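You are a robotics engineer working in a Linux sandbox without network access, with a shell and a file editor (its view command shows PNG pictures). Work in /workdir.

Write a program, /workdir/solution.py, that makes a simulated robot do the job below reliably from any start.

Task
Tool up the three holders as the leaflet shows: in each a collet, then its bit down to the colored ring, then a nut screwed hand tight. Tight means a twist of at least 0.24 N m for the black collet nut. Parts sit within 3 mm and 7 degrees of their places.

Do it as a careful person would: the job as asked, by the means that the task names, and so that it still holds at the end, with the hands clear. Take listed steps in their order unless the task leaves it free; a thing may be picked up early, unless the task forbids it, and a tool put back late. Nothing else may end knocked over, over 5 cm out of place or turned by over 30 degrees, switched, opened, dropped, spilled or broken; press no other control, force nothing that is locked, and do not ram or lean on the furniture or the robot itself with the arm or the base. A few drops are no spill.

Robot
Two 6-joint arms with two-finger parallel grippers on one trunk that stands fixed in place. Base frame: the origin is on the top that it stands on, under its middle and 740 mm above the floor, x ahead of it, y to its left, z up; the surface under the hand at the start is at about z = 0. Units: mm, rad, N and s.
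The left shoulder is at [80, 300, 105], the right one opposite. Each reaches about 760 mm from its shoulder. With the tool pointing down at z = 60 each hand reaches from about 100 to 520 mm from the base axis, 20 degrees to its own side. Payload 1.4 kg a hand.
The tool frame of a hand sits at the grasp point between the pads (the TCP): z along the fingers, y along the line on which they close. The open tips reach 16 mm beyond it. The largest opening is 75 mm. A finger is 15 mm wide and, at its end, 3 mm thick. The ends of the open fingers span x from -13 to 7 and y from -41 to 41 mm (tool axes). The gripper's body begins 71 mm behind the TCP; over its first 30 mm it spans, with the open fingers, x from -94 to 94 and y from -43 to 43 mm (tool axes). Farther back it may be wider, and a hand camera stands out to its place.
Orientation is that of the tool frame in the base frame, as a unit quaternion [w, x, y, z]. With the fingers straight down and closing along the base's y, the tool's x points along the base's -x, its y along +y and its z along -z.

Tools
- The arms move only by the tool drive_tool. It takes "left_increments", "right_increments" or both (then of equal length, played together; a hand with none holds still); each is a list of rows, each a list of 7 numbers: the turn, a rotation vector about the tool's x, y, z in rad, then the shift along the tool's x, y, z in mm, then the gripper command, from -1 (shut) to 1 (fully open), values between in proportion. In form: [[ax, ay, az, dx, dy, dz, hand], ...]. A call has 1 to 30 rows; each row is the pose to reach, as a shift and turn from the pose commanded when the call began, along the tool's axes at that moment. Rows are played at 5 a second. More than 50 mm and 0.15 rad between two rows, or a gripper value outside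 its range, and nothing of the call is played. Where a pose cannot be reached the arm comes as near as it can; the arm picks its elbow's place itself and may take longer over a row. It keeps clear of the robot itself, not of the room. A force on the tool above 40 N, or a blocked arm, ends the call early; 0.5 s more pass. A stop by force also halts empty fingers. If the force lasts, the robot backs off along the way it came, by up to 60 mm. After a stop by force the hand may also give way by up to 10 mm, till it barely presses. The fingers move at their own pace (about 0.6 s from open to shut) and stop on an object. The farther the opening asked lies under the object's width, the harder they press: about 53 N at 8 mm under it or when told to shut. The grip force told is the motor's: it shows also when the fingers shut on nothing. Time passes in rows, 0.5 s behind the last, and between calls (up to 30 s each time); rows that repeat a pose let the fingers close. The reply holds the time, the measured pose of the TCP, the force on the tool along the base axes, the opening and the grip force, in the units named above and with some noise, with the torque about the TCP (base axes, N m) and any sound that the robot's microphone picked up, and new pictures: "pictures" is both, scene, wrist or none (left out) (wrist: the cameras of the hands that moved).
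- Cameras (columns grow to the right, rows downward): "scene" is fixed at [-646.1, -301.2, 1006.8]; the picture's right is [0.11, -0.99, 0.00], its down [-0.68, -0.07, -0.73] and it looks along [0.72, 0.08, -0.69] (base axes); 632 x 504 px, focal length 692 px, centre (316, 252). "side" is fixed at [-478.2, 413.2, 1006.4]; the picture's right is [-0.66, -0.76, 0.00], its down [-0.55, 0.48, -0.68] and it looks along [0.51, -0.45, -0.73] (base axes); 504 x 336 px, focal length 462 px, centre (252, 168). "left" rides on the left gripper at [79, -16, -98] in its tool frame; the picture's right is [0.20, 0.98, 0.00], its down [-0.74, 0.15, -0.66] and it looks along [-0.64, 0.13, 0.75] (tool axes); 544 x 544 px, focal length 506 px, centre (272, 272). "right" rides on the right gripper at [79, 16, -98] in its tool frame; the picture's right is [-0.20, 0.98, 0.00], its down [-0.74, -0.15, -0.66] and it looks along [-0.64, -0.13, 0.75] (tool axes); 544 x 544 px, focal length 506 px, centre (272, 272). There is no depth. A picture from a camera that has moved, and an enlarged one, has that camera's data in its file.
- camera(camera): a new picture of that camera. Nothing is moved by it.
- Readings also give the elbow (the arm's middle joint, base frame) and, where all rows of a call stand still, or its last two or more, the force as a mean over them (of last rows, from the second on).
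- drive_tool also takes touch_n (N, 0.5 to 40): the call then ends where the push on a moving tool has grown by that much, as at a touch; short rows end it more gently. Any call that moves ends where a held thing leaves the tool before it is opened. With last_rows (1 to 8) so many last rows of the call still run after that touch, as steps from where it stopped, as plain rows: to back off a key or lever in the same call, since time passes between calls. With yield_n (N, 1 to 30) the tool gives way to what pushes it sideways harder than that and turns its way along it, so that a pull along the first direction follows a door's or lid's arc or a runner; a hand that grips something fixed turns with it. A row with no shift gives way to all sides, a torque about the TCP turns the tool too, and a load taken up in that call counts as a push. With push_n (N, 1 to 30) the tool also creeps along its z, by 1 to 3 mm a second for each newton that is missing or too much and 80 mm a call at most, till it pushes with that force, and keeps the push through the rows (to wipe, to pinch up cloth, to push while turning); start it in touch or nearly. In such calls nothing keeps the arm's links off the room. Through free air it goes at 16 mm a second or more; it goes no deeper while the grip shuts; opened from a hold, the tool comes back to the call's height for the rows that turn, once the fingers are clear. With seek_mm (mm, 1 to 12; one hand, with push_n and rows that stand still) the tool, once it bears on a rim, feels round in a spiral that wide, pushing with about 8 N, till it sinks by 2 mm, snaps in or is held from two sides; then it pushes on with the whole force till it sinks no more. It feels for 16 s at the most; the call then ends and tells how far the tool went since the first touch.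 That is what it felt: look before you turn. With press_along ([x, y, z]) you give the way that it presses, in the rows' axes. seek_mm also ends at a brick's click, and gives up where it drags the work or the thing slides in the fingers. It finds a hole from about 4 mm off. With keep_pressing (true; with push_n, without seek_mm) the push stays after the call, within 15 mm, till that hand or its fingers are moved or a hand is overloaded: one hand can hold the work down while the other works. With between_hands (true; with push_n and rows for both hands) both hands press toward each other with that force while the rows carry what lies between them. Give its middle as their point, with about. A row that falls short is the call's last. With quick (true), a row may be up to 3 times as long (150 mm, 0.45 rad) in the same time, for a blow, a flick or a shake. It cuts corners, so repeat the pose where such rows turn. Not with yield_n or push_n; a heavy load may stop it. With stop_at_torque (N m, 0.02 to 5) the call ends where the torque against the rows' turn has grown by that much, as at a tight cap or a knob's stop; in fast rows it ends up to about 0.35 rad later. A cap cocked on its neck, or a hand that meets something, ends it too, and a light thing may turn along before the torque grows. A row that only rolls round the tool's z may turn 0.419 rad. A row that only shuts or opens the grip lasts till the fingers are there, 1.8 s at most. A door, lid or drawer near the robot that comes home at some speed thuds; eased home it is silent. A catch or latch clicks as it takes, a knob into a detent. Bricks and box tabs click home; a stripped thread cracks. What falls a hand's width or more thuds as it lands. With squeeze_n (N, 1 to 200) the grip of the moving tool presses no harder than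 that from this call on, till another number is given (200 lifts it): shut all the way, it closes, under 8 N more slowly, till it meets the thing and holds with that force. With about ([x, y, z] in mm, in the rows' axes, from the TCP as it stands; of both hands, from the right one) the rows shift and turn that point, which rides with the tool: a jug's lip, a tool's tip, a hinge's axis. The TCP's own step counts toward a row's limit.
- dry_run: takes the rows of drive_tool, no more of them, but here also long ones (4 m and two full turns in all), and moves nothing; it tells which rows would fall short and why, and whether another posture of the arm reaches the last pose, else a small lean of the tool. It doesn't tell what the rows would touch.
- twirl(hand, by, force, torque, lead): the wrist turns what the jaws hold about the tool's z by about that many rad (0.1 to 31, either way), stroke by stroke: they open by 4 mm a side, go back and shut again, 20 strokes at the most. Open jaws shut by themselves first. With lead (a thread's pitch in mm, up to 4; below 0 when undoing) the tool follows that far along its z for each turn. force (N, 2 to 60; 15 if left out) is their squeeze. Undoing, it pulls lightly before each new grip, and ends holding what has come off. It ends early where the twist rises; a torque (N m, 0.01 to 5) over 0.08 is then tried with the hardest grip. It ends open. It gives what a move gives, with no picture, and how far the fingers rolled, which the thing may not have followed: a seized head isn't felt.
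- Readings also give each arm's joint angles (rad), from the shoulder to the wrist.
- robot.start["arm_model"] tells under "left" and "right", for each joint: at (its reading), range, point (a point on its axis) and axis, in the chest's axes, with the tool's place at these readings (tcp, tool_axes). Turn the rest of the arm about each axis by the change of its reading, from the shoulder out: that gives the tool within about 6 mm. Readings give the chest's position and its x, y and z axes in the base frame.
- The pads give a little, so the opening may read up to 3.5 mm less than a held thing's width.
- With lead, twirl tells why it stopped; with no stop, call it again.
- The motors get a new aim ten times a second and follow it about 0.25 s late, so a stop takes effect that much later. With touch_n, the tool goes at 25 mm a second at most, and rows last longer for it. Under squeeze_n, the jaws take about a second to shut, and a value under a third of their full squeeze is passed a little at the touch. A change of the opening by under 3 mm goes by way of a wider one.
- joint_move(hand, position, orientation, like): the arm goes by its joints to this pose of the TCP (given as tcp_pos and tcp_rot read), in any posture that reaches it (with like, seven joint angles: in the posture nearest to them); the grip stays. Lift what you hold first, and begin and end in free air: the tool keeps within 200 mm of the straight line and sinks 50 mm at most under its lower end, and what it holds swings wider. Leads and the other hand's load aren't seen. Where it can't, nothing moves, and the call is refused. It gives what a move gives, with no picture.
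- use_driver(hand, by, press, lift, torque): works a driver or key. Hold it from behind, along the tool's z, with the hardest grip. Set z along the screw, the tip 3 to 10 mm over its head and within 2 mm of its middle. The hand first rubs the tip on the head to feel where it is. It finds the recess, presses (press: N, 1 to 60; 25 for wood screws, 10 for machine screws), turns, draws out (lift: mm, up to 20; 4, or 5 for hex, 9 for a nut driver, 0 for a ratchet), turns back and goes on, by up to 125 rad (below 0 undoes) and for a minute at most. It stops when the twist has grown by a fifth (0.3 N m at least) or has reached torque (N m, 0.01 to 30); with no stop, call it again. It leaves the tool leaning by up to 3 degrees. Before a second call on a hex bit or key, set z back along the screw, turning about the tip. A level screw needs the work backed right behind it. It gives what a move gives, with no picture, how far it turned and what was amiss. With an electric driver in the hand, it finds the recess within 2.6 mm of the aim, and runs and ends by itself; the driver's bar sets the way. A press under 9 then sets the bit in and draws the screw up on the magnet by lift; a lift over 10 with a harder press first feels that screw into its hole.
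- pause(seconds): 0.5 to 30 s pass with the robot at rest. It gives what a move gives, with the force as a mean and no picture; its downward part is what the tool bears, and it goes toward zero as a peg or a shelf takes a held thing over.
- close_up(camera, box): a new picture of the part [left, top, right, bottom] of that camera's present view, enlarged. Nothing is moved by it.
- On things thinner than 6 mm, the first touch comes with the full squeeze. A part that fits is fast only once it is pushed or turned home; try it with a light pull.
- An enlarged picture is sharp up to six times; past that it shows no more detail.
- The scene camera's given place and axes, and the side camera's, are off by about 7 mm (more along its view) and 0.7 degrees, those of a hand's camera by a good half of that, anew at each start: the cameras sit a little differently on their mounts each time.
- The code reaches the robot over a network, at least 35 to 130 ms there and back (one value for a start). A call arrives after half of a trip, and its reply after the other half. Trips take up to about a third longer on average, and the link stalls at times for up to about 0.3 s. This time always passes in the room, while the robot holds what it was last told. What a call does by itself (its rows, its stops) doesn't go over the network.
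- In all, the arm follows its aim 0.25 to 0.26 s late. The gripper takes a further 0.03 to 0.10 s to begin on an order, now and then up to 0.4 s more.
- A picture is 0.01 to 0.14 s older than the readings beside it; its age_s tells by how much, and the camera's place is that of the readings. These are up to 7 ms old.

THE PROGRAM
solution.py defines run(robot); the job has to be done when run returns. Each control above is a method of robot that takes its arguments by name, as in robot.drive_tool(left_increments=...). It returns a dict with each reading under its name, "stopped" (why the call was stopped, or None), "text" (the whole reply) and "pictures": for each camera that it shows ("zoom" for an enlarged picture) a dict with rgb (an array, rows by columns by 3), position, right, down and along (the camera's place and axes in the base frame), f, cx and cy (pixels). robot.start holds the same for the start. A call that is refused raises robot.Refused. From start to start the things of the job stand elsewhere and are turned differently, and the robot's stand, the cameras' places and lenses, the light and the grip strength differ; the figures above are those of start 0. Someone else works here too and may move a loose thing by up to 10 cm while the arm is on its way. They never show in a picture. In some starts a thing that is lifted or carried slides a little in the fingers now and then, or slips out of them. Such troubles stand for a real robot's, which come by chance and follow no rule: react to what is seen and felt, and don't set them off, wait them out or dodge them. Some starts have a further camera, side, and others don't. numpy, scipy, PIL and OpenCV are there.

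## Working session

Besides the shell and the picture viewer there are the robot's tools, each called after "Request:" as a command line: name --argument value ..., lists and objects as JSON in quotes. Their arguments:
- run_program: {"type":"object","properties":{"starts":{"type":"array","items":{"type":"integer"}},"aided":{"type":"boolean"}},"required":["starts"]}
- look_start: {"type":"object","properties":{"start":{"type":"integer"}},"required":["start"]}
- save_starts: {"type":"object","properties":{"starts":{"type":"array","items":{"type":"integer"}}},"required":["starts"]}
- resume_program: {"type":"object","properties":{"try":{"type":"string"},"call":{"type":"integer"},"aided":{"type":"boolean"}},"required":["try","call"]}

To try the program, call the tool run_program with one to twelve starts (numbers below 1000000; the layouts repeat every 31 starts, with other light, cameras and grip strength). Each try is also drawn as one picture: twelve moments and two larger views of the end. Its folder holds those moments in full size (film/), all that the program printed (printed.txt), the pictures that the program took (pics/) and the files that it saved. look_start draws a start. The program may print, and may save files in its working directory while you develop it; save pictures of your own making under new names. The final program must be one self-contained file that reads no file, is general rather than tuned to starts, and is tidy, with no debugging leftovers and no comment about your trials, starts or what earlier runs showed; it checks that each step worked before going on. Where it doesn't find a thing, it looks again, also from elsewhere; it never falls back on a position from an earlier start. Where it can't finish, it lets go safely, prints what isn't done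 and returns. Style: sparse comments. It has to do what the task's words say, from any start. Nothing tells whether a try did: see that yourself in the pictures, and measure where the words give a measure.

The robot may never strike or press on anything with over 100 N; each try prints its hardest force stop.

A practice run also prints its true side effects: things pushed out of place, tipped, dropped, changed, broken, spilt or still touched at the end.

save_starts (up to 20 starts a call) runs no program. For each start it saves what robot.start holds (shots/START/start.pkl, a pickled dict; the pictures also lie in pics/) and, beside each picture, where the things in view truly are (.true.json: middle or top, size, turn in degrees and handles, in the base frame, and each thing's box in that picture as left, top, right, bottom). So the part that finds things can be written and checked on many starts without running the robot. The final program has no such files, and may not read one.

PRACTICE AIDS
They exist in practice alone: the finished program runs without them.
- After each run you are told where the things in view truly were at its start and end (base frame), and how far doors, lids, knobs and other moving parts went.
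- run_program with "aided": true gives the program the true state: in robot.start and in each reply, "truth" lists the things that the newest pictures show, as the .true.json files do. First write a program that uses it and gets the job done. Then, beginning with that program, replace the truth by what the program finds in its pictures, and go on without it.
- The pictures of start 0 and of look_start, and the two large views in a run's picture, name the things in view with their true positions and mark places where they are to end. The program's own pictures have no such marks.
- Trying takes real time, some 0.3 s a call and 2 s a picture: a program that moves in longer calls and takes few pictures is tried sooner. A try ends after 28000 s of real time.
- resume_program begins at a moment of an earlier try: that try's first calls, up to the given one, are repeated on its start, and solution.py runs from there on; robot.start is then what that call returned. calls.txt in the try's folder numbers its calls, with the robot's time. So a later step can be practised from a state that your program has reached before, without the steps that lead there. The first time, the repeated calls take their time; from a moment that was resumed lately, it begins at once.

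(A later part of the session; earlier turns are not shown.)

```bash
cd /workdir && cat src/c_things.py src/d_est.py
```

```text
# ---------------------------------------------------------------- the things

MOUTH = 78.0
RING_IN_STAND = 26.3
COLOURS = ('blue', 'green', 'red')
HOLDER_X = (-85, 0, 85)
SLOT_X = (-50, 0, 50)
SHANK = 24.3


def holder_body(x):
    return Lathe([(0, 29), (23, 30), (23, 34), (19.5, 38), (23, 42), (23, 46), (14.6, 46), (15, 64.05), (11.95, 64.05),
                  (12.5, 77.1), (11.7, MOUTH), (10.57, MOUTH), (7.5, 54), (0, 54)], [1, 2, 4, 5, 6, 7, 8, 10, 11],
                 [6, 8], (x, 0, 0))


def collet_body(at=(0, 0, 0)):
    return Lathe([(7.85, 0.7), (10.28, 20.4), (8.4, 21.4), (8.4, 23.4), (10.27, 23.4), (10.27, 30.07), (9.58, 31),
                  (4.33, 31), (3.21, 29.4), (3.2, 0)], [0, 1, 4, 5, 6, 7, 8], [0, 4], at)


def nut_body(at=(0, 0, 0)):
    return Lathe([(17.3, 0.4), (17.5, 17.9), (15.5, 21), (7.45, 21), (7.45, 18), (12.6, 18), (12.6, 0)],
                 [0, 1, 2, 3], [0], at)


def bit_body(colour, at=(0, 0, 0)):
    """The origin is at the underside of the ring."""
    low = [(0, -SHANK), (3, -SHANK), (3, 0), (5.94, 0), (5.94, 8.4)]
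    if colour == 'blue':
        return Lathe(low + [(3, 8.4), (3, 41.4), (0, 44)], [1, 3, 4, 6], [1, 3, 5], at)
    if colour == 'green':
        return Lathe(low + [(3, 8.4), (3, 16), (5.97, 16), (5.97, 36.6), (0, 37.5)], [1, 3, 4, 7, 8], [1, 3, 7], at)
    return Lathe(low + [(1.8, 8.4), (1.8, 32), (4, 34.5), (4, 37.5), (0, 40)], [1, 3, 4], [1, 3, 5], at)


# low is how far above a part's origin the fingertips end; seat is the height of that origin in a finished holder.
Kind = namedtuple('Kind', 'name body width foot top low seat')
COLLET = Kind('collet', collet_body, 20.5, 0, 31, 21.5, 57.5)
NUT = Kind('nut', nut_body, 35, 0, 21, 4, 70.7)
BITS = {colour: Kind(colour + ' bit', partial(bit_body, colour), 12, -SHANK, top, 1.5, 88.5)
        for colour, top in zip(COLOURS, (44, 37.5, 40))}
RACK = [Block(250, 80.1, 29.5)] + [holder_body(x) for x in HOLDER_X]
STAND = [Block(147.4, 29.3, 25.1)] + [Lathe([(0, 20), (4.47, 20), (4.47, 25.8), (0, 25.8)], [2], at=(x, 0, 0))
                                      for x in (-65.6, 65.6)]

FINGER_RUNS = ([(7, 23.6, -50), (6.8, 7.6, -11.2), (6.7, 3, 15)],
               [(5.5, 0, 16), (-4.4, 0, 16), (-16.3, 0, 3), (-55.5, 2.8, -40)])
PAD = np.array([0., 0., 11.])


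def finger_thickness(z):
    return np.interp(z, (-50, -11.2, 15), (23.6, 7.6, 3))


def finger_back(z):
    return np.interp(z, (-70, -40, 3, 16), (-95, -55.5, -16.3, -4.4))


def behind_fingers(X, eye, gap):
    """Which points, given in the tool's frame, the fingers or the palm hide from the eye."""
    d = X - eye

    def crossing(axis, value):
        t = (value - eye[axis]) / np.where(abs(d[:, axis]) < 1e-6, 1e-6, d[:, axis])
        return (t > 0) & (t < 1), (eye + t[:, None] * d).T

    met, (x, y, z) = crossing(0, 6.8)
    out = met & ((z < -66) | (z < 16.7) & (abs(y) > gap / 2 - 0.7) & (abs(y) < gap / 2 + finger_thickness(z) + 0.9))
    for s in (-1, 1):
        met, (x, y, z) = crossing(1, s * (gap / 2 - 0.3))
        out |= met & (z < 16.7) & (x < 7.5) & (x > finger_back(z) - 1)
    return out


def hand_spheres(side, gap):
    """Spheres (x, y, z, radius) in the tool's frame that enclose the hand and its camera."""
    finger = [(4, 1.5, 13, 3), (-2, 1.5, 13, 3), (2, 2, 6, 5), (-7, 2, 6, 5), (0, 3, -4, 7), (-14, 3, -5, 7),
              (-2, 6, -20, 10), (-27, 5, -21, 9), (-6, 9, -38, 13), (-40, 8, -40, 13),
              (-8, 12, -57, 16), (-40, 12, -58, 16), (-74, 12, -63, 17)]
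    body = [(x, s * 20, -88, 25) for x in (-16, -45, -74) for s in (-1, 1)]
    rest = [(-44, 0, -115, 36), (-44, 0, -145, 36), (84, 16 * side, -103, 19), (55, 11 * side, -112, 11),
            (20, 5 * side, -124, 11)]
    return np.array([(x, s * (gap / 2 + y), z, r) for s in (-1, 1) for x, y, z, r in finger] + body + rest, float)



# Spheres round the links, each in the frame of its joint.
LINK_SPHERES = {1: [(0, 0, 65, 42), (0, 0, 130, 38), (0, 0, 195, 42)],
                2: [(0, 0, 0, 48), (40, 0, 50, 48), (100, 0, 60, 38), (150, 0, 60, 33), (195, 0, 60, 33)],
                3: [(0, 0, 0, 40), (35, 0, 45, 34)],
                4: [(0, 0, 0, 38), (0, 0, 55, 40)]}
LINK_COUNT = sum(map(len, LINK_SPHERES.values()))
FINGER_COUNT = 26
MAST = np.array([(0, 0, 10, 54), (0, 0, 35, 52), (-8, 0, 70, 42), (-125, 0, 675, 80)]
                + [(12 - 0.315 * z, 0, z, 24) for z in range(100, 640, 22)], float)

# ---------------------------------------------------------------- where things are

class Estimate:
    """One Kalman filter over the errors of the arms and cameras and the places of the things."""

    def __init__(self):
        self.x, self.P, self.slots = np.zeros(0), np.zeros((0, 0)), {}

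    def __getitem__(self, key):
        return self.x[self.slots[key]]

    def put(self, key, mean, sigma):
        if key not in self.slots:
            self.slots[key] = np.arange(len(sigma)) + len(self.x)
            self.x, self.P = np.pad(self.x, (0, len(sigma))), np.pad(self.P, (0, len(sigma)))
        i = self.slots[key]
        self.x[i], self.P[i], self.P[:, i] = mean, 0, 0
        self.P[i, i] = np.square(sigma)

    def doubt(self, key, sigma):
        i = self.slots[key]
        self.P[i, i] += np.square(sigma)

    def slope(self, keys, function):
        value = function()
        J = np.zeros((len(value), len(self.x)))
        for i in np.concatenate([self.slots[key] for key in keys]):
            self.x[i] += 1e-5
            J[:, i] = (function() - value) / 1e-5
            self.x[i] -= 1e-5
        return value, J

    def spread(self, keys, function, noise):
        J = self.slope(keys, function)[1]
        return np.linalg.cholesky(J @ self.P @ J.T + noise)

    def correct(self, keys, miss, noise):
        """Moves the estimate so that miss() comes to zero; a surprising measurement counts for less."""
        before = self.x.copy()
        for _ in range(2):
            r, J = self.slope(keys, miss)
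            r = r - J @ (self.x - before)
            S = J @ self.P @ J.T
            surprise = r @ np.linalg.solve(S + noise, r)
            K = self.P @ J.T @ inv(S + noise * max(1, surprise / 12))
            self.x = before - K @ r
        self.P = self.P - K @ J @ self.P
        self.P = (self.P + self.P.T) / 2


def difference(A, B, pivot):
    return np.r_[apply(A, pivot) - apply(B, pivot), rotvec(A[:3, :3] @ B[:3, :3].T)]


class Thing:
    """Something on the table; rest is how it lies there."""

    def __init__(self, estimate, bodies, place, rest=np.eye(4)):
        self.estimate, self.bodies, self.rest = estimate, list(bodies), rest
        estimate.put(self, place, (60, 60, 0.2))

    @property
    def T(self):
        x, y, yaw = self.estimate[self]
        return pose((x, y, 0), rz(yaw)) @ self.rest


class Part:
    """A collet, bit or nut. It rests on a support, which may be a thing of its own, or it is in a hand."""

    def __init__(self, kind):
        self.kind, self.shape = kind, kind.body()
        self.support = self.body = self.in_hand = None
        self.middle = UP * (kind.foot + kind.top) / 2

    def put(self, support, at=(0, 0, 0)):
        self.lift()
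        self.support, self.body = support, self.kind.body(at)
        support.bodies.append(self.body)
        return self

    def lift(self):
        if self.support:
            self.support.bodies.remove(self.body)
        self.support = self.body = None

    @property
    def T(self):
        return self.support.T @ pose(self.body.at)

    @property
    def p(self):
        return apply(self.T, self.middle)


class Sight:
    """The pictures taken from one place by one camera."""

    SLACK = np.diag(np.square([0.8, 0.8, 0.8, 0.004, 0.004, 0.004]))

    def __init__(self, owner, shot, locate, blocked):
        self.owner, self.pictures, self.locate, self.blocked = owner, [Picture(shot)], locate, blocked
        self.bench = owner.bench

    @property
    def T(self):
        return self.locate()

    def close_up(self, points, least):
        wide = self.pictures[0]
        uv = self.pixel(points)
        half = min(max(np.ptp(uv, axis=0).max() / 2, least), 200) * wide.size / wide.size.min()
        middle = np.clip((uv.min(0) + uv.max(0)) / 2, half, wide.size - half)
        box = [int(v) for v in np.r_[middle - half, middle + half]]
        return self.bench.robot.close_up(camera=self.owner.name, box=box)['pictures']['zoom']

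    def zoom(self, points, least=60):
        """Adds a close-up of the given points."""
        self.pictures.append(Picture(self.close_up(points, least)))

    def closer(self, points, least=42):
        return Sight(self.owner, self.close_up(points, least), self.locate, self.blocked)

    def pixel(self, X):
        return self.pictures[0].pixel(apply(inv(self.T), X))

    def ground(self, uv, height):
        T = self.T
        ray = self.pictures[0].ray(uv) @ T[:3, :3].T
        return T[:3, 3] + ray * (height - T[2, 3]) / np.minimum(ray[..., 2:], -0.05)

    def covered(self, X, but=None):
        T = self.T
        return self.blocked(apply(inv(T), X)) | self.bench.hides(X, T[:3, 3], but)

    def sees(self, X, but=None, border=8):
        X = np.atleast_2d(X)
        return self.pictures[0].shows(apply(inv(self.T), X), border) & ~self.covered(X, but)

    def cover(self, but):
        return lambda Y: self.covered(apply(self.T, Y), but)

    def fit(self, bodies, guess, pivot, spread, covered):
        size = abs(spread[:3]).sum(1).max()
        fit = Fit(bodies, guess, pivot, spread, covered).search(self.pictures[0], 20000 if size > 8 else 3000)
        if size > 8:
            narrow = np.minimum(norm(spread, axis=1), (2, 2, 3, 0.02, 0.02, 0.02))
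            second = Fit(bodies, fit.T, pivot, np.diag(narrow), covered).search(self.pictures[0])
            fit.u = np.linalg.solve(spread, difference(second.T, guess, pivot))
        fit.refine(self.pictures[:1])
        return fit.refine(self.pictures, (6, 4, 3, 2, 2)) if len(self.pictures) > 1 else fit

    def fit_near(self, bodies, T, pivot, sigma, but=None):
        """Fits bodies near a pose in the room; sigma is the leeway in its shifts and turns."""
        into = inv(self.T)
        spread = np.kron(np.eye(2), into[:3, :3]) @ np.diag(sigma)
        return self.fit(bodies, into @ T, pivot, spread, self.cover(but))

    def accept(self, thing, fit):
        self.bench.estimate.correct((self.owner, thing), lambda: difference(inv(self.T) @ thing.T, fit.T, fit.pivot),
                                    fit.covariance + self.SLACK)

    def find(self, thing, pivot, least=0.55):
        """Fits a thing where it is expected; gives its pose as this sight shows it, or None."""
        guess = inv(self.T) @ thing.T
        spread = self.bench.estimate.spread((self.owner, thing), lambda: difference(inv(self.T) @ thing.T, guess, pivot),
                                            self.SLACK * 2)
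        fit = self.fit(thing.bodies, guess, pivot, spread, self.cover(thing))
        if fit.score < least or fit.count < 50:
            return None
        self.accept(thing, fit)
        return self.T @ fit.T

    @cached_property
    def colours(self):
        """Log colours of the picture, relative to the table's."""
        picture = self.pictures[0]
        logs = np.log(cv2.GaussianBlur(picture.rgb.astype(np.float32), (0, 0), 0.8) + 10)
        sample = logs[::4, ::4][self.open[::4, ::4] & on_bench(self.ground(picture.grid(4), 0))]
        sample = sample if len(sample) > 200 else logs[::4, ::4].reshape(-1, 3)
        blueness = sample[:, 2] - sample[:, 0]
        return logs - np.median(sample[blueness >= np.percentile(blueness, 75)], axis=0)

    @cached_property
    def open(self):
        """The pixels that the robot does not block."""
        picture = self.pictures[0]
        X = self.ground(picture.grid(4), 0)
        blocked = self.blocked(apply(inv(self.T), X.reshape(-1, 3))).reshape(X.shape[:2])
        return ~np.kron(blocked, np.ones((4, 4), bool))[:picture.size[1], :picture.size[0]]


def on_bench(X):
    return (X[..., 0] > -120) & (np.hypot(X[..., 0] - 60, X[..., 1] + 150) < 900) & (X[..., 1] < 520)


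def behind_spheres(X, eye, spheres):
    way, centres = unit(X - eye), spheres[:, :3] - eye
    along = np.clip(way @ centres.T, 0, norm(X - eye, axis=1)[:, None])
    return ((centres ** 2).sum(1) - 2 * along * (way @ centres.T) + along ** 2 < (0.85 * spheres[:, 3]) ** 2).any(1)


class Camera:
    """A camera that stands in the room."""

    def __init__(self, bench, name):
        self.bench, self.name = bench, name
        bench.estimate.put(self, 0, (7, 7, 10, 0.009, 0.009, 0.009))

    def sight(self, shot=None):
        shot = shot or self.bench.robot.camera(camera=self.name)['pictures'][self.name]
        told, spheres = Picture(shot).pose, np.vstack([MAST] + [arm.outline() for arm in self.bench.arms])

        def locate():
            e = self.bench.estimate[self]
            return told @ pose(e[:3], turn(e[3:]))

        return Sight(self, shot, locate, lambda Y: behind_spheres(apply(locate(), Y), told[:3, 3], spheres))
```

```bash
cd /workdir && cat src/e_arm.py src/f_bench.py
```

```text
# ---------------------------------------------------------------- the arms

# Friction holds a joint until its command leads it by LAG; a one-row pulse beyond KICK moves it by GAIN of the excess.
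LAG = np.array([0.008, 0.022, 0.016, 0.017, 0.016, 0.014])
KICK = np.array([0.012, 0.043, 0.027, 0.028, 0.027, 0.022])
GAIN = np.array([0.3, 0.75, 0.6, 0.45, 0.3, 0.35])
MIDDLE = np.array([0.4, 0.3, 1.4, 1.3, 1.57, 0])


class Arm:
    def __init__(self, bench, name):
        self.bench, self.name = bench, name
        self.robot, self.estimate = robot, estimate = bench.robot, bench.estimate
        self.side = 1 if name == 'right' else -1
        self.foot = np.array([60., -300. * self.side, 0.])
        self.read(robot.start)
        self.command, self.opening, self.held = None, 75., None
        self.kick = np.array([KICK, KICK])
        self.mount = inv(forward(self.side, self.q)) @ Picture(robot.start['pictures'][name]).pose
        self.calibrate_mount(Picture(robot.start['pictures'][name]))
        # Joint offsets and gains, shift and lean of the foot, turn of the camera.
        estimate.put(self, 0, np.repeat([0.02, 0.035, 0.01, 10, 0.012, 0.005], [3, 3, 6, 3, 3, 3]))
        estimate.correct([self], lambda: (self.tool - forward(self.side, self.q))[:3, 3], 64 * np.eye(3))

    def calibrate_mount(self, picture):
        runs = [(np.array(run) + (0, self.gap / 2, 0)) * (1, s, 1) for run in FINGER_RUNS for s in (-1, 1)]
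        spread = np.diag([4, 4, 4, 0.004, 0.004, 0.004])
        fit = Fit([Wire(runs, 1.7)], inv(self.mount), self.mount[:3, 3], spread).search(picture, 10000)
        self.calibrated = fit.refine([picture]).score > 0.75
        if self.calibrated:
            self.mount = inv(fit.T)

    def read(self, reply):
        self.reply, name = reply, self.name
        q = np.array(reply[name + '_joint angles'])[[0, 1, 3, 4, 5, 6]]
        told = pose(reply[name + '_tcp_pos'], Rotation.from_quat(np.roll(reply[name + '_tcp_rot'], -1)).as_matrix())
        w = np.repeat([1 / 0.07, 1 / 8e-4], 3)
        A = np.vstack([jacobian(self.side, q) * w[:, None], np.eye(6) / 4e-4])
        b = np.r_[difference(told, forward(self.side, q), (0, 0, 0)) * w, np.zeros(6)]
        self.q = q + np.linalg.lstsq(A, b, rcond=None)[0]
        self.gap = reply[name + '_finger_gap']
        self.force, self.moment = np.array(reply[name + '_force']), np.array(reply[name + '_moment'])

    @property
    def base(self):
        e = self.estimate[self]
        return shifted(about(self.foot, turn(e[15:18])), e[12:15])

    def frames(self, q):
        e, base = self.estimate[self], self.base
        return [base @ frame for frame in chain(self.side, q + e[:6] + e[6:12] * (q - MIDDLE))]

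    @property
    def tool(self):
        return self.frames(self.q)[-1]

    @property
    def eye(self):
        """The camera in the tool's frame."""
        return self.mount @ pose(R=turn(self.estimate[self][18:]))

    def joints(self, T, margin=0.04):
        """The readings at which the tool truly has pose T, or None."""
        e, q = self.estimate[self], inverse(self.side, inv(self.base) @ T, -0.2)
        if q is not None:
            q = (q - e[:6] + e[6:12] * MIDDLE) / (1 + e[6:12])
            if np.all((q > LOW + margin) & (q < HIGH - margin)):
                return q
        return None

    def spheres(self, Q, opening):
        """Spheres round the links, the fingers, the hand and its load, for each of the joint positions Q."""
        hand = hand_spheres(self.side, opening)
        if self.held:
            kind = self.held.kind
            axis = np.linspace(kind.foot + 5, kind.top - 5, 5)[:, None] * UP
            hand = np.vstack([hand, np.c_[apply(self.held.in_hand, axis), np.full(5, kind.width / 2 + 1)]])
        frames = self.frames(np.atleast_2d(Q))
        groups = [(frames[joint], np.array(group, float)) for joint, group in [*LINK_SPHERES.items(), (6, hand)]]
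        centres = [group[:, :3] @ T[:, :3, :3].transpose(0, 2, 1) + T[:, None, :3, 3] for T, group in groups]
        return np.hstack(centres), np.concatenate([group[:, 3] for _, group in groups])

    @property
    def pedestal(self):
        return np.array([(*apply(self.base, self.foot + UP * z), 50) for z in (20, 65, 110)])

    def outline(self):
        centres, radii = self.spheres(self.q, self.gap)
        return np.vstack([self.pedestal, np.c_[centres[0], radii]])

    @property
    def other(self):
        return next(arm for arm in self.bench.arms if arm is not self)

    def sight(self):
        shots = self.reply.get('pictures') or {}
        shot = shots[self.name] if self.name in shots else self.robot.camera(camera=self.name)['pictures'][self.name]
        q, gap, eye, held = self.q, self.gap, self.eye, self.held
        spheres = np.vstack([MAST, self.other.outline(), self.outline()[:8]])
        T = self.tool @ eye

        def blocked(Y):
            X = apply(eye, Y)
            out = behind_fingers(X, eye[:3, 3], gap) | behind_spheres(apply(T, Y), T[:3, 3], spheres)
            if held:
                into = inv(held.in_hand)
                start = eye[:3, 3] + unit(X - eye[:3, 3]) * np.minimum(norm(X - eye[:3, 3], axis=1), 180)[:, None]
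                out |= hidden([held.shape], apply(into, start), apply(into, eye[:3, 3]))
            return out

        return Sight(self, shot, lambda: self.frames(q)[-1] @ self.eye, blocked)

    def hold_still(self):
        """Makes the present pose the commanded one."""
        self.command = forward(self.side, np.clip(self.q, LOW + 0.005, HIGH - 0.005))
        w = np.roll(Rotation.from_matrix(self.command[:3, :3]).as_quat(), 1)
        self.read(self.robot.joint_move(hand=self.name, position=self.command[:3, 3].tolist(), orientation=w.tolist()))

    def play(self, commands, opening=None, look=False, **options):
        """Plays joint commands, one row each, and gives the reason if the robot stopped early."""
        if self.command is None:
            self.hold_still()
        self.opening = self.opening if opening is None else opening
        poses = [self.command]
        for goal in forward(self.side, np.clip(commands, LOW + 0.002, HIGH - 0.002)):
            start = poses[-1]
            d = difference(goal, start, (0, 0, 0))
            n = math.ceil(max(norm(d[:3]) / 48, norm(d[3:]) / 0.145, 1))
            poses += [pose(start[:3, 3] + d[:3] * k / n, turn(d[3:] * k / n) @ start[:3, :3]) for k in range(1, n + 1)]
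        for first in range(1, len(poses), 30):
            steps = inv(self.command) @ np.array(poses[first:first + 30])
            rows = [[*rotvec(T[:3, :3]).tolist(), *T[:3, 3].tolist(), self.opening / 37.5 - 1] for T in steps]
            wanted = {'pictures': 'wrist'} if look and first + 30 >= len(poses) else {}
            self.read(self.robot.drive_tool(**{self.name + '_increments': rows}, **wanted, **options))
            self.command = self.command @ steps[-1]
            if self.reply['stopped'] or 'short by' in self.reply['text']:
                self.command = None
                return self.reply['stopped'] or 'the arm fell short'
        return None

    def follow(self, way, relax=True, **options):
        """Moves through joint positions, leading each joint by what its friction takes."""
        way = np.array(way)
        ahead = way[np.minimum(np.arange(len(way)) + 1, len(way) - 1)] - np.vstack([self.q, way[:-1]])
        led = way + LAG * np.clip(ahead / 0.002, -1, 1)
        return self.play([*led, led[-1], way[-1]] if relax else led, **options)

    def line(self, goal, step):
        start = self.tool
        d = difference(goal, start, (0, 0, 0))
        n = math.ceil(max(norm(d[:3]) / step, norm(d[3:]) / 0.12, 1))
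        way = [self.joints(pose(start[:3, 3] + d[:3] * k / n, turn(d[3:] * k / n) @ start[:3, :3]), -0.02)
               for k in range(1, n + 1)]
        if any(q is None for q in way):
            raise Trouble('a pose is out of reach')
        return way

    def glide(self, goal, step=15, **options):
        return self.follow(self.line(goal, step), **options)

    def grip(self, opening, **options):
        return self.play([self.q] * 2, opening, **options)

    def nudge(self, error):
        """Moves the joints by small amounts: by a pulse, or for more by a short steady lead."""
        start, sign, size = self.q, np.sign(error), abs(error)
        back, joint = (sign < 0).astype(int), np.arange(6)
        far = size > 0.012
        pulse = np.where(far, 0, sign * (self.kick[back, joint] + size / GAIN))
        lead = np.where(far, error + sign * LAG, 0)
        rows = [start + lead] * 2 * int(far.any()) + [start + lead + pulse, start + error * np.where(far, 1, 0.6)]
        self.play(rows)
        short = np.where(far, 0, size - sign * (self.q - start)) * abs(sign)
        self.kick[back, joint] = np.clip(self.kick[back, joint] + np.clip(0.5 * short / GAIN, -0.004, 0.005),
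                                         0.5 * KICK, 1.7 * KICK)

    def settle(self, goal, point, sideways, height=1.5, tries=10):
        """Brings a point of the tool to where it is in pose goal; the wrist takes up the last sideways error."""
        target, wanted = apply(goal, point), self.joints(goal, -0.02)
        if wanted is None:
            raise Trouble('a pose is out of reach')
        for _ in range(tries):
            miss = target - apply(self.tool, point)
            error = wanted - self.q
            J = jacobian(self.side, self.q, apply(forward(self.side, self.q), point))[:3]
            move = np.where(abs(error) > (0.006, 0.012, 0.012, 0.02, 0.02, 0.025), error, 0)
            if norm(miss[:2]) < sideways and abs(miss[2]) < height and not move[3:].any():
                return True
            if abs((miss - J @ move)[2]) > 0.7 * height:
                move[1] += (miss - J @ move)[2] / J[2, 1]
            move[3:5] += np.linalg.solve(J[:2, 3:5], (miss - J @ move)[:2])
            self.nudge(np.where(abs(move) * norm(J, axis=0) > 0.4 * sideways, move, 0))
        return False



# ---------------------------------------------------------------- finding the things

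def face_marks(T, length, width, margin, drop):
    """Points in a face that lies in the x-y plane of T, and pairs of points beside it, the second one lower."""
    x, y = np.linspace(-1, 1, 10) * (length / 2 - 4), np.linspace(-1, 1, 5) * (width / 2 - 4)
    inside = [(a, b, 0) for a in x for b in y]
    beside = [(a, s * (width / 2 + margin), 0) for a in x for s in (-1, 1)]
    beside += [(s * (length / 2 + margin), b, 0) for b in y for s in (-1, 1)]
    return np.vstack([apply(T, inside), apply(T, beside), apply(T, beside) - UP * drop])


CARD_MARKS = face_marks(Card.FACE @ pose((0, 0, 148), rx(math.pi / 2)), 420, 297, 9, 0)
RACK_MARKS = face_marks(pose(UP * 29.5), 250, 80, 10, 29.5)
STAND_MARKS = face_marks(pose(UP * 25), 147, 29, 8, 25)


def hunt(sight, marks, paleness, count):
    """The likeliest places (x, y, yaw) of a face that is paler than what is beside it."""
    picture, into = sight.pictures[0], inv(sight.T)
    pale = np.clip(sight.colours @ np.float32(paleness[:3]) + paleness[3], 0, 1) - 0.5
    pale = np.pad(cv2.GaussianBlur(pale, (0, 0), 1) * sight.open, 1)

    def merit(places):
        c, s = np.cos(places[:, 2:]), np.sin(places[:, 2:])
        x, y, z = marks.T
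        X = np.stack([places[:, :1] + c * x - s * y, places[:, 1:2] + s * x + c * y, z + 0 * c], -1)
        uv = np.clip(picture.pixel(apply(into, X)) + 1, 0, picture.size + 1).astype(int)
        v = pale[uv[..., 1], uv[..., 0]]
        return v[:, :50].mean(1) - np.minimum(v[:, 50:80], v[:, 80:]).mean(1) - ~on_bench(places)

    start = sight.ground(RNG.random((60000, 2)) * picture.size * 1.3 - picture.size * 0.15, marks[:50, 2].mean())
    places = np.c_[start[:, :2], RNG.uniform(-math.pi, math.pi, len(start))][on_bench(start)][:20000]
    if len(places) < 500:
        return []
    places = places[np.argsort(-np.concatenate([merit(part) for part in np.array_split(places, 10)]))[:400]]
    merits = merit(places)
    for size in np.geomspace(25, 1.5, 45):
        trial = places + RNG.normal(size=places.shape) * size * (1, 1, 0.008)
        new = merit(trial)
        places, merits = np.where((new > merits)[:, None], trial, places), np.maximum(new, merits)
    found = []
    for i in np.argsort(-merits):
        if merits[i] > 0.2 and all(norm(places[i, :2] - place[:2]) > 25 for place in found):
            found.append(places[i])
    return found[:count]


def hues(colours):
    """How blue, green and red each pixel is; above 1 is clearly so."""
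    red, blue = colours[..., 0] - colours[..., 1], colours[..., 2] - colours[..., 1]
    return np.stack([(blue - 0.5 * np.maximum(red, 0)) / 0.18, np.minimum(-red / 0.1, -blue / 0.3), red / 0.55], -1)


def colour_at(sight, X, but):
    """The share of each colour among the points X, or None if too few of them show."""
    seen = sight.sees(X, but)
    if seen.mean() < 0.4:
        return None
    u, v = sight.pixel(X[seen]).astype(int).T
    return (hues(sight.colours[v, u]) > 1).mean(0)


def assign(shares):
    """Colours for three places from their shares, if at least two of them are clear."""
    order = max(itertools.permutations(range(3)), key=lambda order: shares[range(3), order].sum())
    return [COLOURS[i] for i in order] if (shares[range(3), order] > 0.06).sum() >= 2 else None


def blobs(sight, mask, height, areas):
    """Where the patches of a mask lie whose area in square mm is within the given range."""
    _, _, stats, centres = cv2.connectedComponentsWithStats(np.uint8(mask & sight.open))
    X = sight.ground(centres[1:] + 0.5, height)
    scale = norm(X - sight.T[:3, 3], axis=1) / sight.pictures[0].f
    area, extent = stats[1:, 4] * scale ** 2, stats[1:, 2:4].max(1) * scale
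    return X[(area > areas[0]) & (area < areas[1]) & (extent < 80) & on_bench(X)]


class Bench:
    """The robot's picture of its table: what stands where, and how much room is left."""

    def __init__(self, robot):
        self.robot, self.estimate = robot, Estimate()
        self.things, self.loose, self.bits = [], [], {}
        self.leaflet = self.rack = self.stand = self.order = None
        self.patches = np.zeros((3, 3))
        self.arms = [Arm(self, 'right'), Arm(self, 'left')]
        self.cameras = [Camera(self, name) for name in ('scene', 'side') if name in robot.start['pictures']]

    def hides(self, X, eye, but=None):
        out = np.zeros(len(X), bool)
        if len(X):
            middle = X.mean(0)
            line, size = np.linspace(middle, middle + unit(eye - middle) * 400, 40), norm(X - middle, axis=1).max() + 8
            for thing in self.things:
                into = inv(thing.T)
                near = [body for body in thing.bodies if body.distance(apply(into, line)).min() < size]
                if near and thing is not but:
                    out |= hidden(near, apply(into, X), apply(into, eye), min(400, norm(eye - middle)))
        return out

    def clearance(self, arm, Q, opening, spare=(), close=False):
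        """The least room round the arm at each of Q, sparing some bodies; if close, fingers may skim flat things."""
        X, radii = arm.spheres(Q, opening)
        if close:
            X, radii = X[:, :len(radii) - 5 * bool(arm.held)], radii[:len(radii) - 5 * bool(arm.held)]
        flat = X[..., 2] - radii
        room = np.minimum(X[..., 0] + 230 - radii, 200)
        for thing in self.things:
            Y = apply(inv(thing.T), X)
            for body in thing.bodies:
                if isinstance(body, Block):
                    flat = np.minimum(flat, body.distance(Y) - radii)
                elif body not in spare:
                    room = np.minimum(room, body.distance(Y) - radii)
        if close:
            fingers = flat[:, LINK_COUNT:LINK_COUNT + FINGER_COUNT]
            fingers += 25 * (fingers > -0.7)
        room = np.minimum(room, flat)
        room[:, 8:] = np.minimum(room[:, 8:], from_cylinder(X[:, 8:] - arm.pedestal[0, :3], 50, -20, 130) - radii[8:])
        own = norm(X[:, LINK_COUNT:, None] - X[:, None, :3], axis=-1) - radii[:3] - radii[LINK_COUNT:, None]
        other = np.vstack([MAST, arm.other.outline()])
        apart = (X ** 2).sum(-1)[..., None] - 2 * X @ other[:, :3].T + (other[:, :3] ** 2).sum(1)
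        room = np.minimum(room, (np.sqrt(abs(apart)) - other[:, 3]).min(-1) - radii - 8)
        return np.minimum(room.min(1), own.min((1, 2)))

    def add(self, sight, fit, bodies, rest=np.eye(4)):
        T = sight.T @ fit.T @ inv(rest)
        thing = Thing(self.estimate, bodies, (*T[:2, 3], math.atan2(T[1, 0], T[0, 0])), rest)
        sight.accept(thing, fit)
        self.things.append(thing)
        return thing

    def candidates(self, sight, bodies, marks, paleness, count):
        """Fits of a big thing at its likeliest places, with the sights that they were made in."""
        for x, y, yaw in hunt(sight, marks, paleness, count):
            T, near = pose((x, y, 0), rz(yaw)), sight
            X = apply(T, marks)
            if sight.sees(X[:50]).mean() < 0.25:
                continue
            if np.ptp(sight.pixel(X), axis=0).max() < 190 and marks is not CARD_MARKS:
                near = sight.closer(np.vstack([X, X + UP * 50]))
            yield near, near.fit_near(bodies, T, marks[:50].mean(0), (7, 7, 6, 0.02, 0.02, 0.04))

    def seek_leaflet(self, sight):
        fits = [fit for _, fit in self.candidates(sight, [Card()], CARD_MARKS, (1.8, 0, 0, -0.55), 4) if fit.count > 120]
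        fit = max(fits, key=lambda fit: fit.score * fit.count ** 0.5, default=None)
        if fit and fit.score > 0.55:
            self.leaflet = self.add(sight, fit, fit.bodies)

    def seek_rack(self, sight):
        for near, fit in self.candidates(sight, RACK, RACK_MARKS, (7, 0, -5.5, -0.5), 2):
            if fit.score > 0.6 and fit.count > 600:
                self.rack = self.add(near, fit, RACK)
                return

    def seek_stand(self, sight):
        for near, fit in self.candidates(sight, STAND, STAND_MARKS, (2.8, 0, 0, -0.55), 3):
            T = near.T @ fit.T
            shares = []
            for x in SLOT_X:
                centre = apply(T, (x, 0, RING_IN_STAND))
                front = unit((near.T[:3, 3] - centre) * (1, 1, 0)) * 6
                X = np.array([centre + rz(a) @ front + UP * z for a in (-0.8, -0.4, 0, 0.4, 0.8) for z in (2, 4, 6)])
                share = colour_at(near, X, None)
                shares.append(np.zeros(3) if share is None else share / 5)
            order = assign(np.array(shares))
            if order and fit.score > 0.5:
                self.stand = self.add(near, fit, STAND)
                for colour, x in zip(order, SLOT_X):
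                    self.bits[colour] = Part(BITS[colour]).put(self.stand, (x, 0, RING_IN_STAND))
                return

    def read_patches(self, sight):
        """Reads which colour the rack's label gives each holder."""
        T = self.rack.T
        eye = apply(inv(T), sight.T[:3, 3])
        if abs(eye[1]) - 40 > 0.15 * norm(eye):
            for i, x in enumerate(HOLDER_X):
                X = apply(T, [(x + dx, 40.5 * np.sign(eye[1]), z) for dx in range(-34, 35, 2) for z in (11, 15, 19)])
                share = colour_at(sight, X, self.rack)
                self.patches[i] = np.maximum(self.patches[i], 0 if share is None else share)
            self.order = assign(self.patches)

    def seek_parts(self, sight, kinds=(COLLET, NUT)):
        """Adds the loose collets and nuts that this sight shows and that were not known."""
        colours = sight.colours
        red, blue = colours[..., 0] - colours[..., 1], colours[..., 2] - colours[..., 1]
        dark = cv2.morphologyEx(np.uint8(colours[..., 1] < -0.7), cv2.MORPH_OPEN, np.ones((3, 3))) > 0
        masks = {COLLET: ((blue < -0.36) & (red > 0.05) & (red < 0.55), (70, 900)), NUT: (dark, (350, 2200))}
        for kind in kinds:
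            spots = blobs(sight, masks[kind][0], kind.top / 2, masks[kind][1])
            for X in spots:
                known = [part for part in self.loose if part.kind is kind and norm(part.p - X) < 0.7 * kind.width + 8]
                if not known and not sight.covered(X[None])[0]:
                    self.examine(sight, kind, X)

    def examine(self, sight, kind, X):
        small = sight.pictures[0].f * kind.width / norm(X - sight.T[:3, 3]) < 32
        near = sight.closer([X]) if small else sight
        part = Part(kind)
        fit = near.fit_near([part.shape], pose(X - part.middle), part.middle, (4, 4, 4, 0.015, 0.015, 0.001))
        if fit.score > 0.6 and fit.count > 70:
            self.loose.append(part.put(self.add(near, fit, [])))

    def seek(self, sight):
        if not self.leaflet:
            self.seek_leaflet(sight)
        if not self.rack:
            self.seek_rack(sight)
        if not self.stand:
            self.seek_stand(sight)
        self.seek_parts(sight)
```

```bash
cd /workdir && cat dev/dbg.py dev/x6.py dev/x7.py; cat /tmp/truth.py
```

```text
# ================================================================ practice-only logging
import pickle, time as _time, traceback
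np.set_printoptions(precision=2, suppress=True, linewidth=200)
LOG = []
NOTES = []


def overlay(pic, fits, label=''):
    im = (255 * (pic.rgb / 255.) ** .75).astype(np.uint8)
    for F in fits:
        uv, n, _ = F.project(pic, F.outline())
        if not len(uv): continue
        d, w = pic.nearest_edge(uv, n, 2)
        for p, g in zip(uv, (abs(d) < 1.2) & (w > .3)):
            cv2.circle(im, tuple(np.round((p - .5) * 16).astype(int)), 13, (0, 255, 0) if g else (255, 0, 255), -1, cv2.LINE_AA, 4)
    cv2.putText(im, label, (5, 30), 0, .5, (255, 255, 0)); return im


class Spy:
    def __init__(s, robot):
        s._r, s.start, s.Refused, s.n, s.t = robot, robot.start, robot.Refused, 0, 0.

    def __getattr__(s, name):
        def call(**kw):
            s.n += 1
            try:
                r = getattr(s._r, name)(**kw)
            except s.Refused as e:
                print('  REFUSED', s.n, name, e); raise
            s.t = r.get('time', s.t)
            LOG.append((s.n, name, kw, {k: v for k, v in r.items() if k != 'pictures'}))
            extra = [l for l in r['text'].split('\n') if l and not l.startswith(('time', 'left_', 'right_', 'chest'))]
            if name != 'dry_run' and (r['stopped'] or any('picture' not in l.lower() and 'joints allow' not in l and 'its own' not in l for l in extra)): print('  !!', s.n, name, r['stopped'], extra)
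            return r
        return call


_fit = Sight.fit
def _logged_fit(self, bodies, guess, pivot, spread, covered):
    F = _fit(self, bodies, guess, pivot, spread, covered)
    n = self.owner.robot.n; k = len(NOTES); NOTES.append(0)
    d = difference(F.T, guess, pivot)
    print(f'   fit#{k} call {n} nb={len(bodies)} score {F.score:.2f} n {F.count} moved', d[:3], np.degrees(d[3:]), '|u| %.1f' % norm(F.u))
    cv2.imwrite(f'fit{k:03d}_{n:03d}.jpg', np.hstack([overlay(p, [F], f'#{k} call {n} {F.score:.2f}') for p in self.pictures])[..., ::-1], [1, 85])
    return F
Sight.fit = _logged_fit
_run = run
def run(robot):
    spy = Spy(robot)
    try:
        _run(spy)
    except Exception:
        print(traceback.format_exc())
    finally:
        print('calls', spy.n, 'time', spy.t)
        pickle.dump(LOG, open('log.pkl', 'wb'))

def grasp_pose(base, low, yaw, tilt):
    R = downward(yaw, tilt)
    sink = max(-(R @ (np.array(c) - PAD))[2] for c in ((6.8, 0, 16), (-4.4, 0, 16)))
    return pose(base + UP * (low + sink) - R @ PAD, R)


def tr(A, name):
    for t in A.reply.get('truth') or []:
        if name in t['name'] and (t['centre'][2] > 25 or 'drill' in name): print('     truth', t['name'], t['centre'], t['tilt'], t.get('foot_top_z'), t.get('yaw'))


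def st(A, tag):
    print(tag, 'call', A.robot.n, 't', A.robot.t, 'tcp', A.tool[:3, 3], 'gap', A.gap, 'F', A.force, 'M', A.moment, 'cmd-q', (inverse(A.side, A.command, -1) - A.q) * 1000 if A.command is not None else None)


def move(A, T, **kw):
    q = A.joints(T)
    d = difference(T, A.tool, (0, 0, 0))
    n = math.ceil(max(norm(d[:3]) / 38, norm(d[3:]) / 0.11, 1))
    return A.follow([A.q + (q - A.q) * k / n for k in range(1, n + 1)], **kw)


def in_hand(A, S, part, pivot, wide=1.):
    eye = A.eye
    R = eye[:3, :3].T
    sp = np.zeros((6, 6)); sp[:3, :3] = R @ np.diag([1.5 * wide, .6, 1.5 * wide]); sp[3:, 3:] = R @ np.diag([.015, .025 * wide, .015])
    F = S.fit(part.bodies, inv(eye) @ part.in_hand, pivot, sp, lambda Y: S.covered(Y, False))
    part.in_hand = eye @ F.T
    print('   in hand', apply(part.in_hand, pivot), 'axis', part.in_hand[:3, 2], 'world', apply(A.tool @ part.in_hand, pivot), (A.tool @ part.in_hand)[:3, 2])


def pick(A, part, thing, local, low, yaw, tilt, opening, pivot, hover):
    base = apply(thing.T, local)
    for h in hover:
        G = grasp_pose(base, low, yaw, tilt)
        if h == hover[0]: move(A, shifted(G, UP * h), opening=opening, look=True)
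        else: A.glide(shifted(G, UP * h), look=True)
        S = A.sight(); T = S.find(thing, np.array(local) + pivot); base = apply(T, local); st(A, f'look {h}'); print('  base', base)
    G = grasp_pose(base, low, yaw, tilt)
    n = A.robot.n; print(A.settle(shifted(G, UP * hover[-1]), PAD, 1.5, 4), A.robot.n - n)
    A.glide(G, 6); print('after glide', apply(A.tool, PAD) - apply(G, PAD))
    n = A.robot.n; print(A.settle(G, PAD, 1., 1.2), A.robot.n - n, apply(A.tool, PAD) - apply(G, PAD))
    before = A.tool
    A.grip(0, look=True); st(A, 'gripped'); print('  moved', A.tool[:3, 3] - before[:3, 3])
    part.in_hand = inv(A.tool) @ pose(base); A.held = part
    in_hand(A, A.sight(), part, pivot)


def run(robot):
    E = Estimate(); A = Arm(robot, 'right', E); d = math.radians
    print(A.mount, A.calibrated)
    rack = Thing(E, 'rack', RACK, (417.1, -219.2, d(-45)), (2, 2, .005))
    stand = Thing(E, 'stand', STAND + [bit_body(c, (BIT_X[c], 0, RING_IN_STAND)) for c in COLOURS], (261.6, 7.1, d(-45)), (2, 2, .005))
    col = Thing(E, 'collet', [collet_body()], (130, -86, 0), (3, 3, .01))
    nut = Thing(E, 'nut', [nut_body()], (422, -361, 0), (3, 3, .01))
    A.hold_still()
    T1 = apply(rack.T, (-85, 0, 0))
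    A.glide(shifted(A.tool, (-40, 0, 10)))
    move(A, pose((340, -260, 150), downward(d(10), d(12))), look=True)
    A.sight().find(rack, (0, 0, 50))
    move(A, pose(T1 + (0, 0, 140), downward(d(25), d(8))), look=True)
    A.sight().find(rack, (-85, 0, 50)); print(E[A] * 1000)
    # collet
    move(A, pose((170, -110, 130), downward(d(70), d(8))))
    pick(A, col, col, (0, 0, 0), 19, d(72), d(8), 50, (0, 0, 25), [70, 25])
    A.glide(shifted(A.tool, UP * 100), 20, look=True); tr(A, 'collet')
    def above(h, yaw, base, tip=(0, 0, 0)):
        R = downward(yaw, 0); H = A.held.in_hand
        R = between(R @ H[:3, 2], UP) @ R
        return pose(base + UP * h - R @ apply(H, tip), R)
    move(A, above(MOUTH + 25, d(25), T1), look=True)
    for h in (25, 4):
        S = A.sight(); S.zoom([T1 + UP * 55, T1 + UP * (MOUTH + h + 35)], 80); in_hand(A, S, col, (0, 0, 25)); T = S.find(rack, (-85, 0, 65)); base = apply(T, (-85, 0, MOUTH)) - UP * MOUTH
        tr(A, 'collet'); print('base', base)
        G = above(MOUTH + 4, d(25), base)
        if h > 4: A.glide(G, 8)
        n = robot.n; print(A.settle(G, col.in_hand[:3, 3], .6), robot.n - n, apply(A.tool, col.in_hand[:3, 3]) - base); A.play([A.q], look=True)
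    for h in (-17, -24):
        A.glide(above(MOUTH + h, d(25), base), 4); st(A, f'down {h}'); print(apply(A.tool, col.in_hand[:3, 3]) - base - UP * MOUTH)
    A.grip(34); A.held = None
    A.glide(shifted(A.tool, UP * 40), 10, look=True); tr(A, 'collet')
    rack.bodies.append(collet_body((-85, 0, SEATED)))
    def local(S, bodies, z):
        T = S.find(rack, (-85, 0, z))
        F = S.fit(bodies, inv(S.T) @ T @ pose((-85, 0, 0)), (0, 0, z), np.diag([.7, .7, .7, .003, .003, .003]), S.covered)
        rel = inv(T) @ S.T @ F.T; print('local', apply(rel, (0, 0, z)), rel[:3, 2])
        return apply(S.T @ F.T, (0, 0, z)) - UP * z
    S = A.sight(); S.zoom([T1 + UP * 55, T1 + UP * 85], 60); local(S, [holder_body(0), collet_body((0, 0, SEATED))][1:], 88)
    # bit
    bit = Thing(E, 'bit', [bit_body('blue')], (0, 0, 0), (1, 1, 1))
    move(A, pose((290, -60, 140), downward(d(55), d(8))))
    pick(A, bit, stand, (0, 0, RING_IN_STAND), 1.5, d(55), d(8), 36, (0, 0, 5), [85, 45])
    A.glide(shifted(A.tool, UP * 35), 4); st(A, 'lift')
    A.glide(shifted(A.tool, UP * 60), 15)
    tip = (0, 0, -SHANK); top = SEATED + COLLET
    move(A, above(top + 15, d(25), T1, tip), look=True)
    for h in (15, 3):
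        S = A.sight(); S.zoom([T1 + UP * 75, T1 + UP * (top + h + 45)], 70); in_hand(A, S, bit, (0, 0, -10)); tr(A, 'drill')
        base = local(S, [collet_body((0, 0, SEATED))], 88); print('base', base)
        G = above(top + 3, d(25), base, tip); pt = apply(bit.in_hand, tip)
        if h > 4: A.glide(G, 5)
        n = robot.n; print(A.settle(G, pt, .4), robot.n - n, apply(A.tool, pt) - base); A.play([A.q], look=True)
    for h in (-6, -15, -23, -28):
        A.glide(above(top + h, d(25), base, tip), 2, look=True); st(A, f'down {h}'); print(apply(A.tool, pt) - base - UP * top); tr(A, 'drill')
    A.grip(30); A.held = None
    A.glide(shifted(A.tool, UP * 60), 10, look=True); tr(A, 'drill'); tr(A, 'collet')
    rack.bodies.append(bit_body('blue', (-85, 0, top)))
    S = A.sight(); S.zoom([T1 + UP * 65, T1 + UP * 135], 60); local(S, [bit_body('blue', (0, 0, top))], 100)
    # nut
    move(A, pose((370, -300, 150), downward(d(0), d(12))))
    pick(A, nut, nut, (0, 0, 0), 4, d(0), d(8), 60, (0, 0, 15), [70, 28])
    A.glide(shifted(shifted(A.tool, UP * 150), (-70, 30, 0)), 20)
    move(A, above(top + 44 + 12, d(25), T1), look=True)
    for h in (12, -15):
        S = A.sight(); S.zoom([T1 + UP * 75, T1 + UP * (top + 44 + h + 25)], 70); in_hand(A, S, nut, (0, 0, 15)); tr(A, 'nut')
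        base = local(S, [collet_body((0, 0, SEATED)), bit_body('blue', (0, 0, top))], 100); print('base', base)
        G = above(top + 44 - 15, d(25), base); pt = apply(nut.in_hand, (0, 0, 19))
        if h > 4: A.glide(G, 5)
        n = robot.n; print(A.settle(G, pt, .6), robot.n - n, apply(A.tool, pt) - base); A.play([A.q], look=True)
    for h in (92, 80, 75, 71):
        A.glide(above(h, d(25), base), 3, look=True); st(A, f'down {h}'); print(apply(A.tool, nut.in_hand[:3, 3]) - base); tr(A, 'nut')
    S = A.sight(); S.zoom([T1 + UP * 60, T1 + UP * 110], 70)
    def arc(z, y0, y1):
        n = math.ceil(abs(y1 - y0) / .12)
        return [A.joints(above(z, y0 + (y1 - y0) * k / n, base), -.02) for k in range(1, n + 1)]
    def nz(): return (apply(A.tool, nut.in_hand[:3, 3]) - base)
    y = d(25)
    for k in range(16):
        z = nz()[2]
        r = A.follow(arc(z - 3, y, d(-55)), relax=False, stop_at_torque=.3); st(A, f'stroke {k} {r}'); print(nz(), 'q6', A.q[5])
        if r: break
        A.grip(46, look=True); tr(A, 'nut')
        z = nz()[2]; y = d(105)
        A.follow(arc(z, d(-55), y)); print('   back', nz()); A.grip(0); st(A, 'grip')
    A.play([A.q], look=True); tr(A, 'nut'); pickle.dump((E.x, A.mount, nut.in_hand, base), open('state.pkl', 'wb'))
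def run(robot):
    def show(r, tag):
        t = [x for x in r.get('truth') or [] if 'nut' in x['name'] and x['centre'][2] > 30]
        print(tag, 'q', np.array(r['right_joint angles'])[[0, 1, 3, 4, 5, 6]] * 1000, 'F', r['right_force'], 'M', r['right_moment'], 'gap', r['right_finger_gap'], r['right_finger_force'], [(x['yaw'], x['foot_top_z']) for x in t])
    axis = np.array([-0.139, 0, -0.99])
    def rows(a): return [[*(-axis * a * k).tolist(), 0, 0, 0, -1] for k in (.5, 1, 1, 1, 1)]
    for k in range(20):
        r = robot.drive_tool(right_increments=rows(.08), pictures='wrist'); show(r, k)
import pickle,glob,os,json,numpy as np
def truth(s):
    T={}
    for f in glob.glob(f'/workdir/shots/{s}/pics/*.true.json'):
        for t in json.load(open(f))['things']:
            T[(t['name'],tuple(t['centre']))]=t
    return list(T.values())
SS=sorted(int(os.path.basename(p)) for p in glob.glob('/workdir/shots/*'))
if __name__=='__main__':
  for s in SS:
    T=truth(s)
    out=f'{s:2d} '
    for n in ['spring collet','black collet nut','blue drill bit','green sanding drum','red ball probe','tooling leaflet']:
        out+=n.split()[0][:3]+':'+' '.join(f"({t['centre'][0]:.0f},{t['centre'][1]:.0f})"+(f"y{t['yaw']:.0f}" if n in('blue drill bit','tooling leaflet') else '') for t in T if t['name']==n)+' '
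    print(out)
    for t in T:
        if t['tilt']!=0 or t['name'] not in ['spring collet','black collet nut','blue drill bit','green sanding drum','red ball probe','tooling leaflet']: print('   ',t)
```

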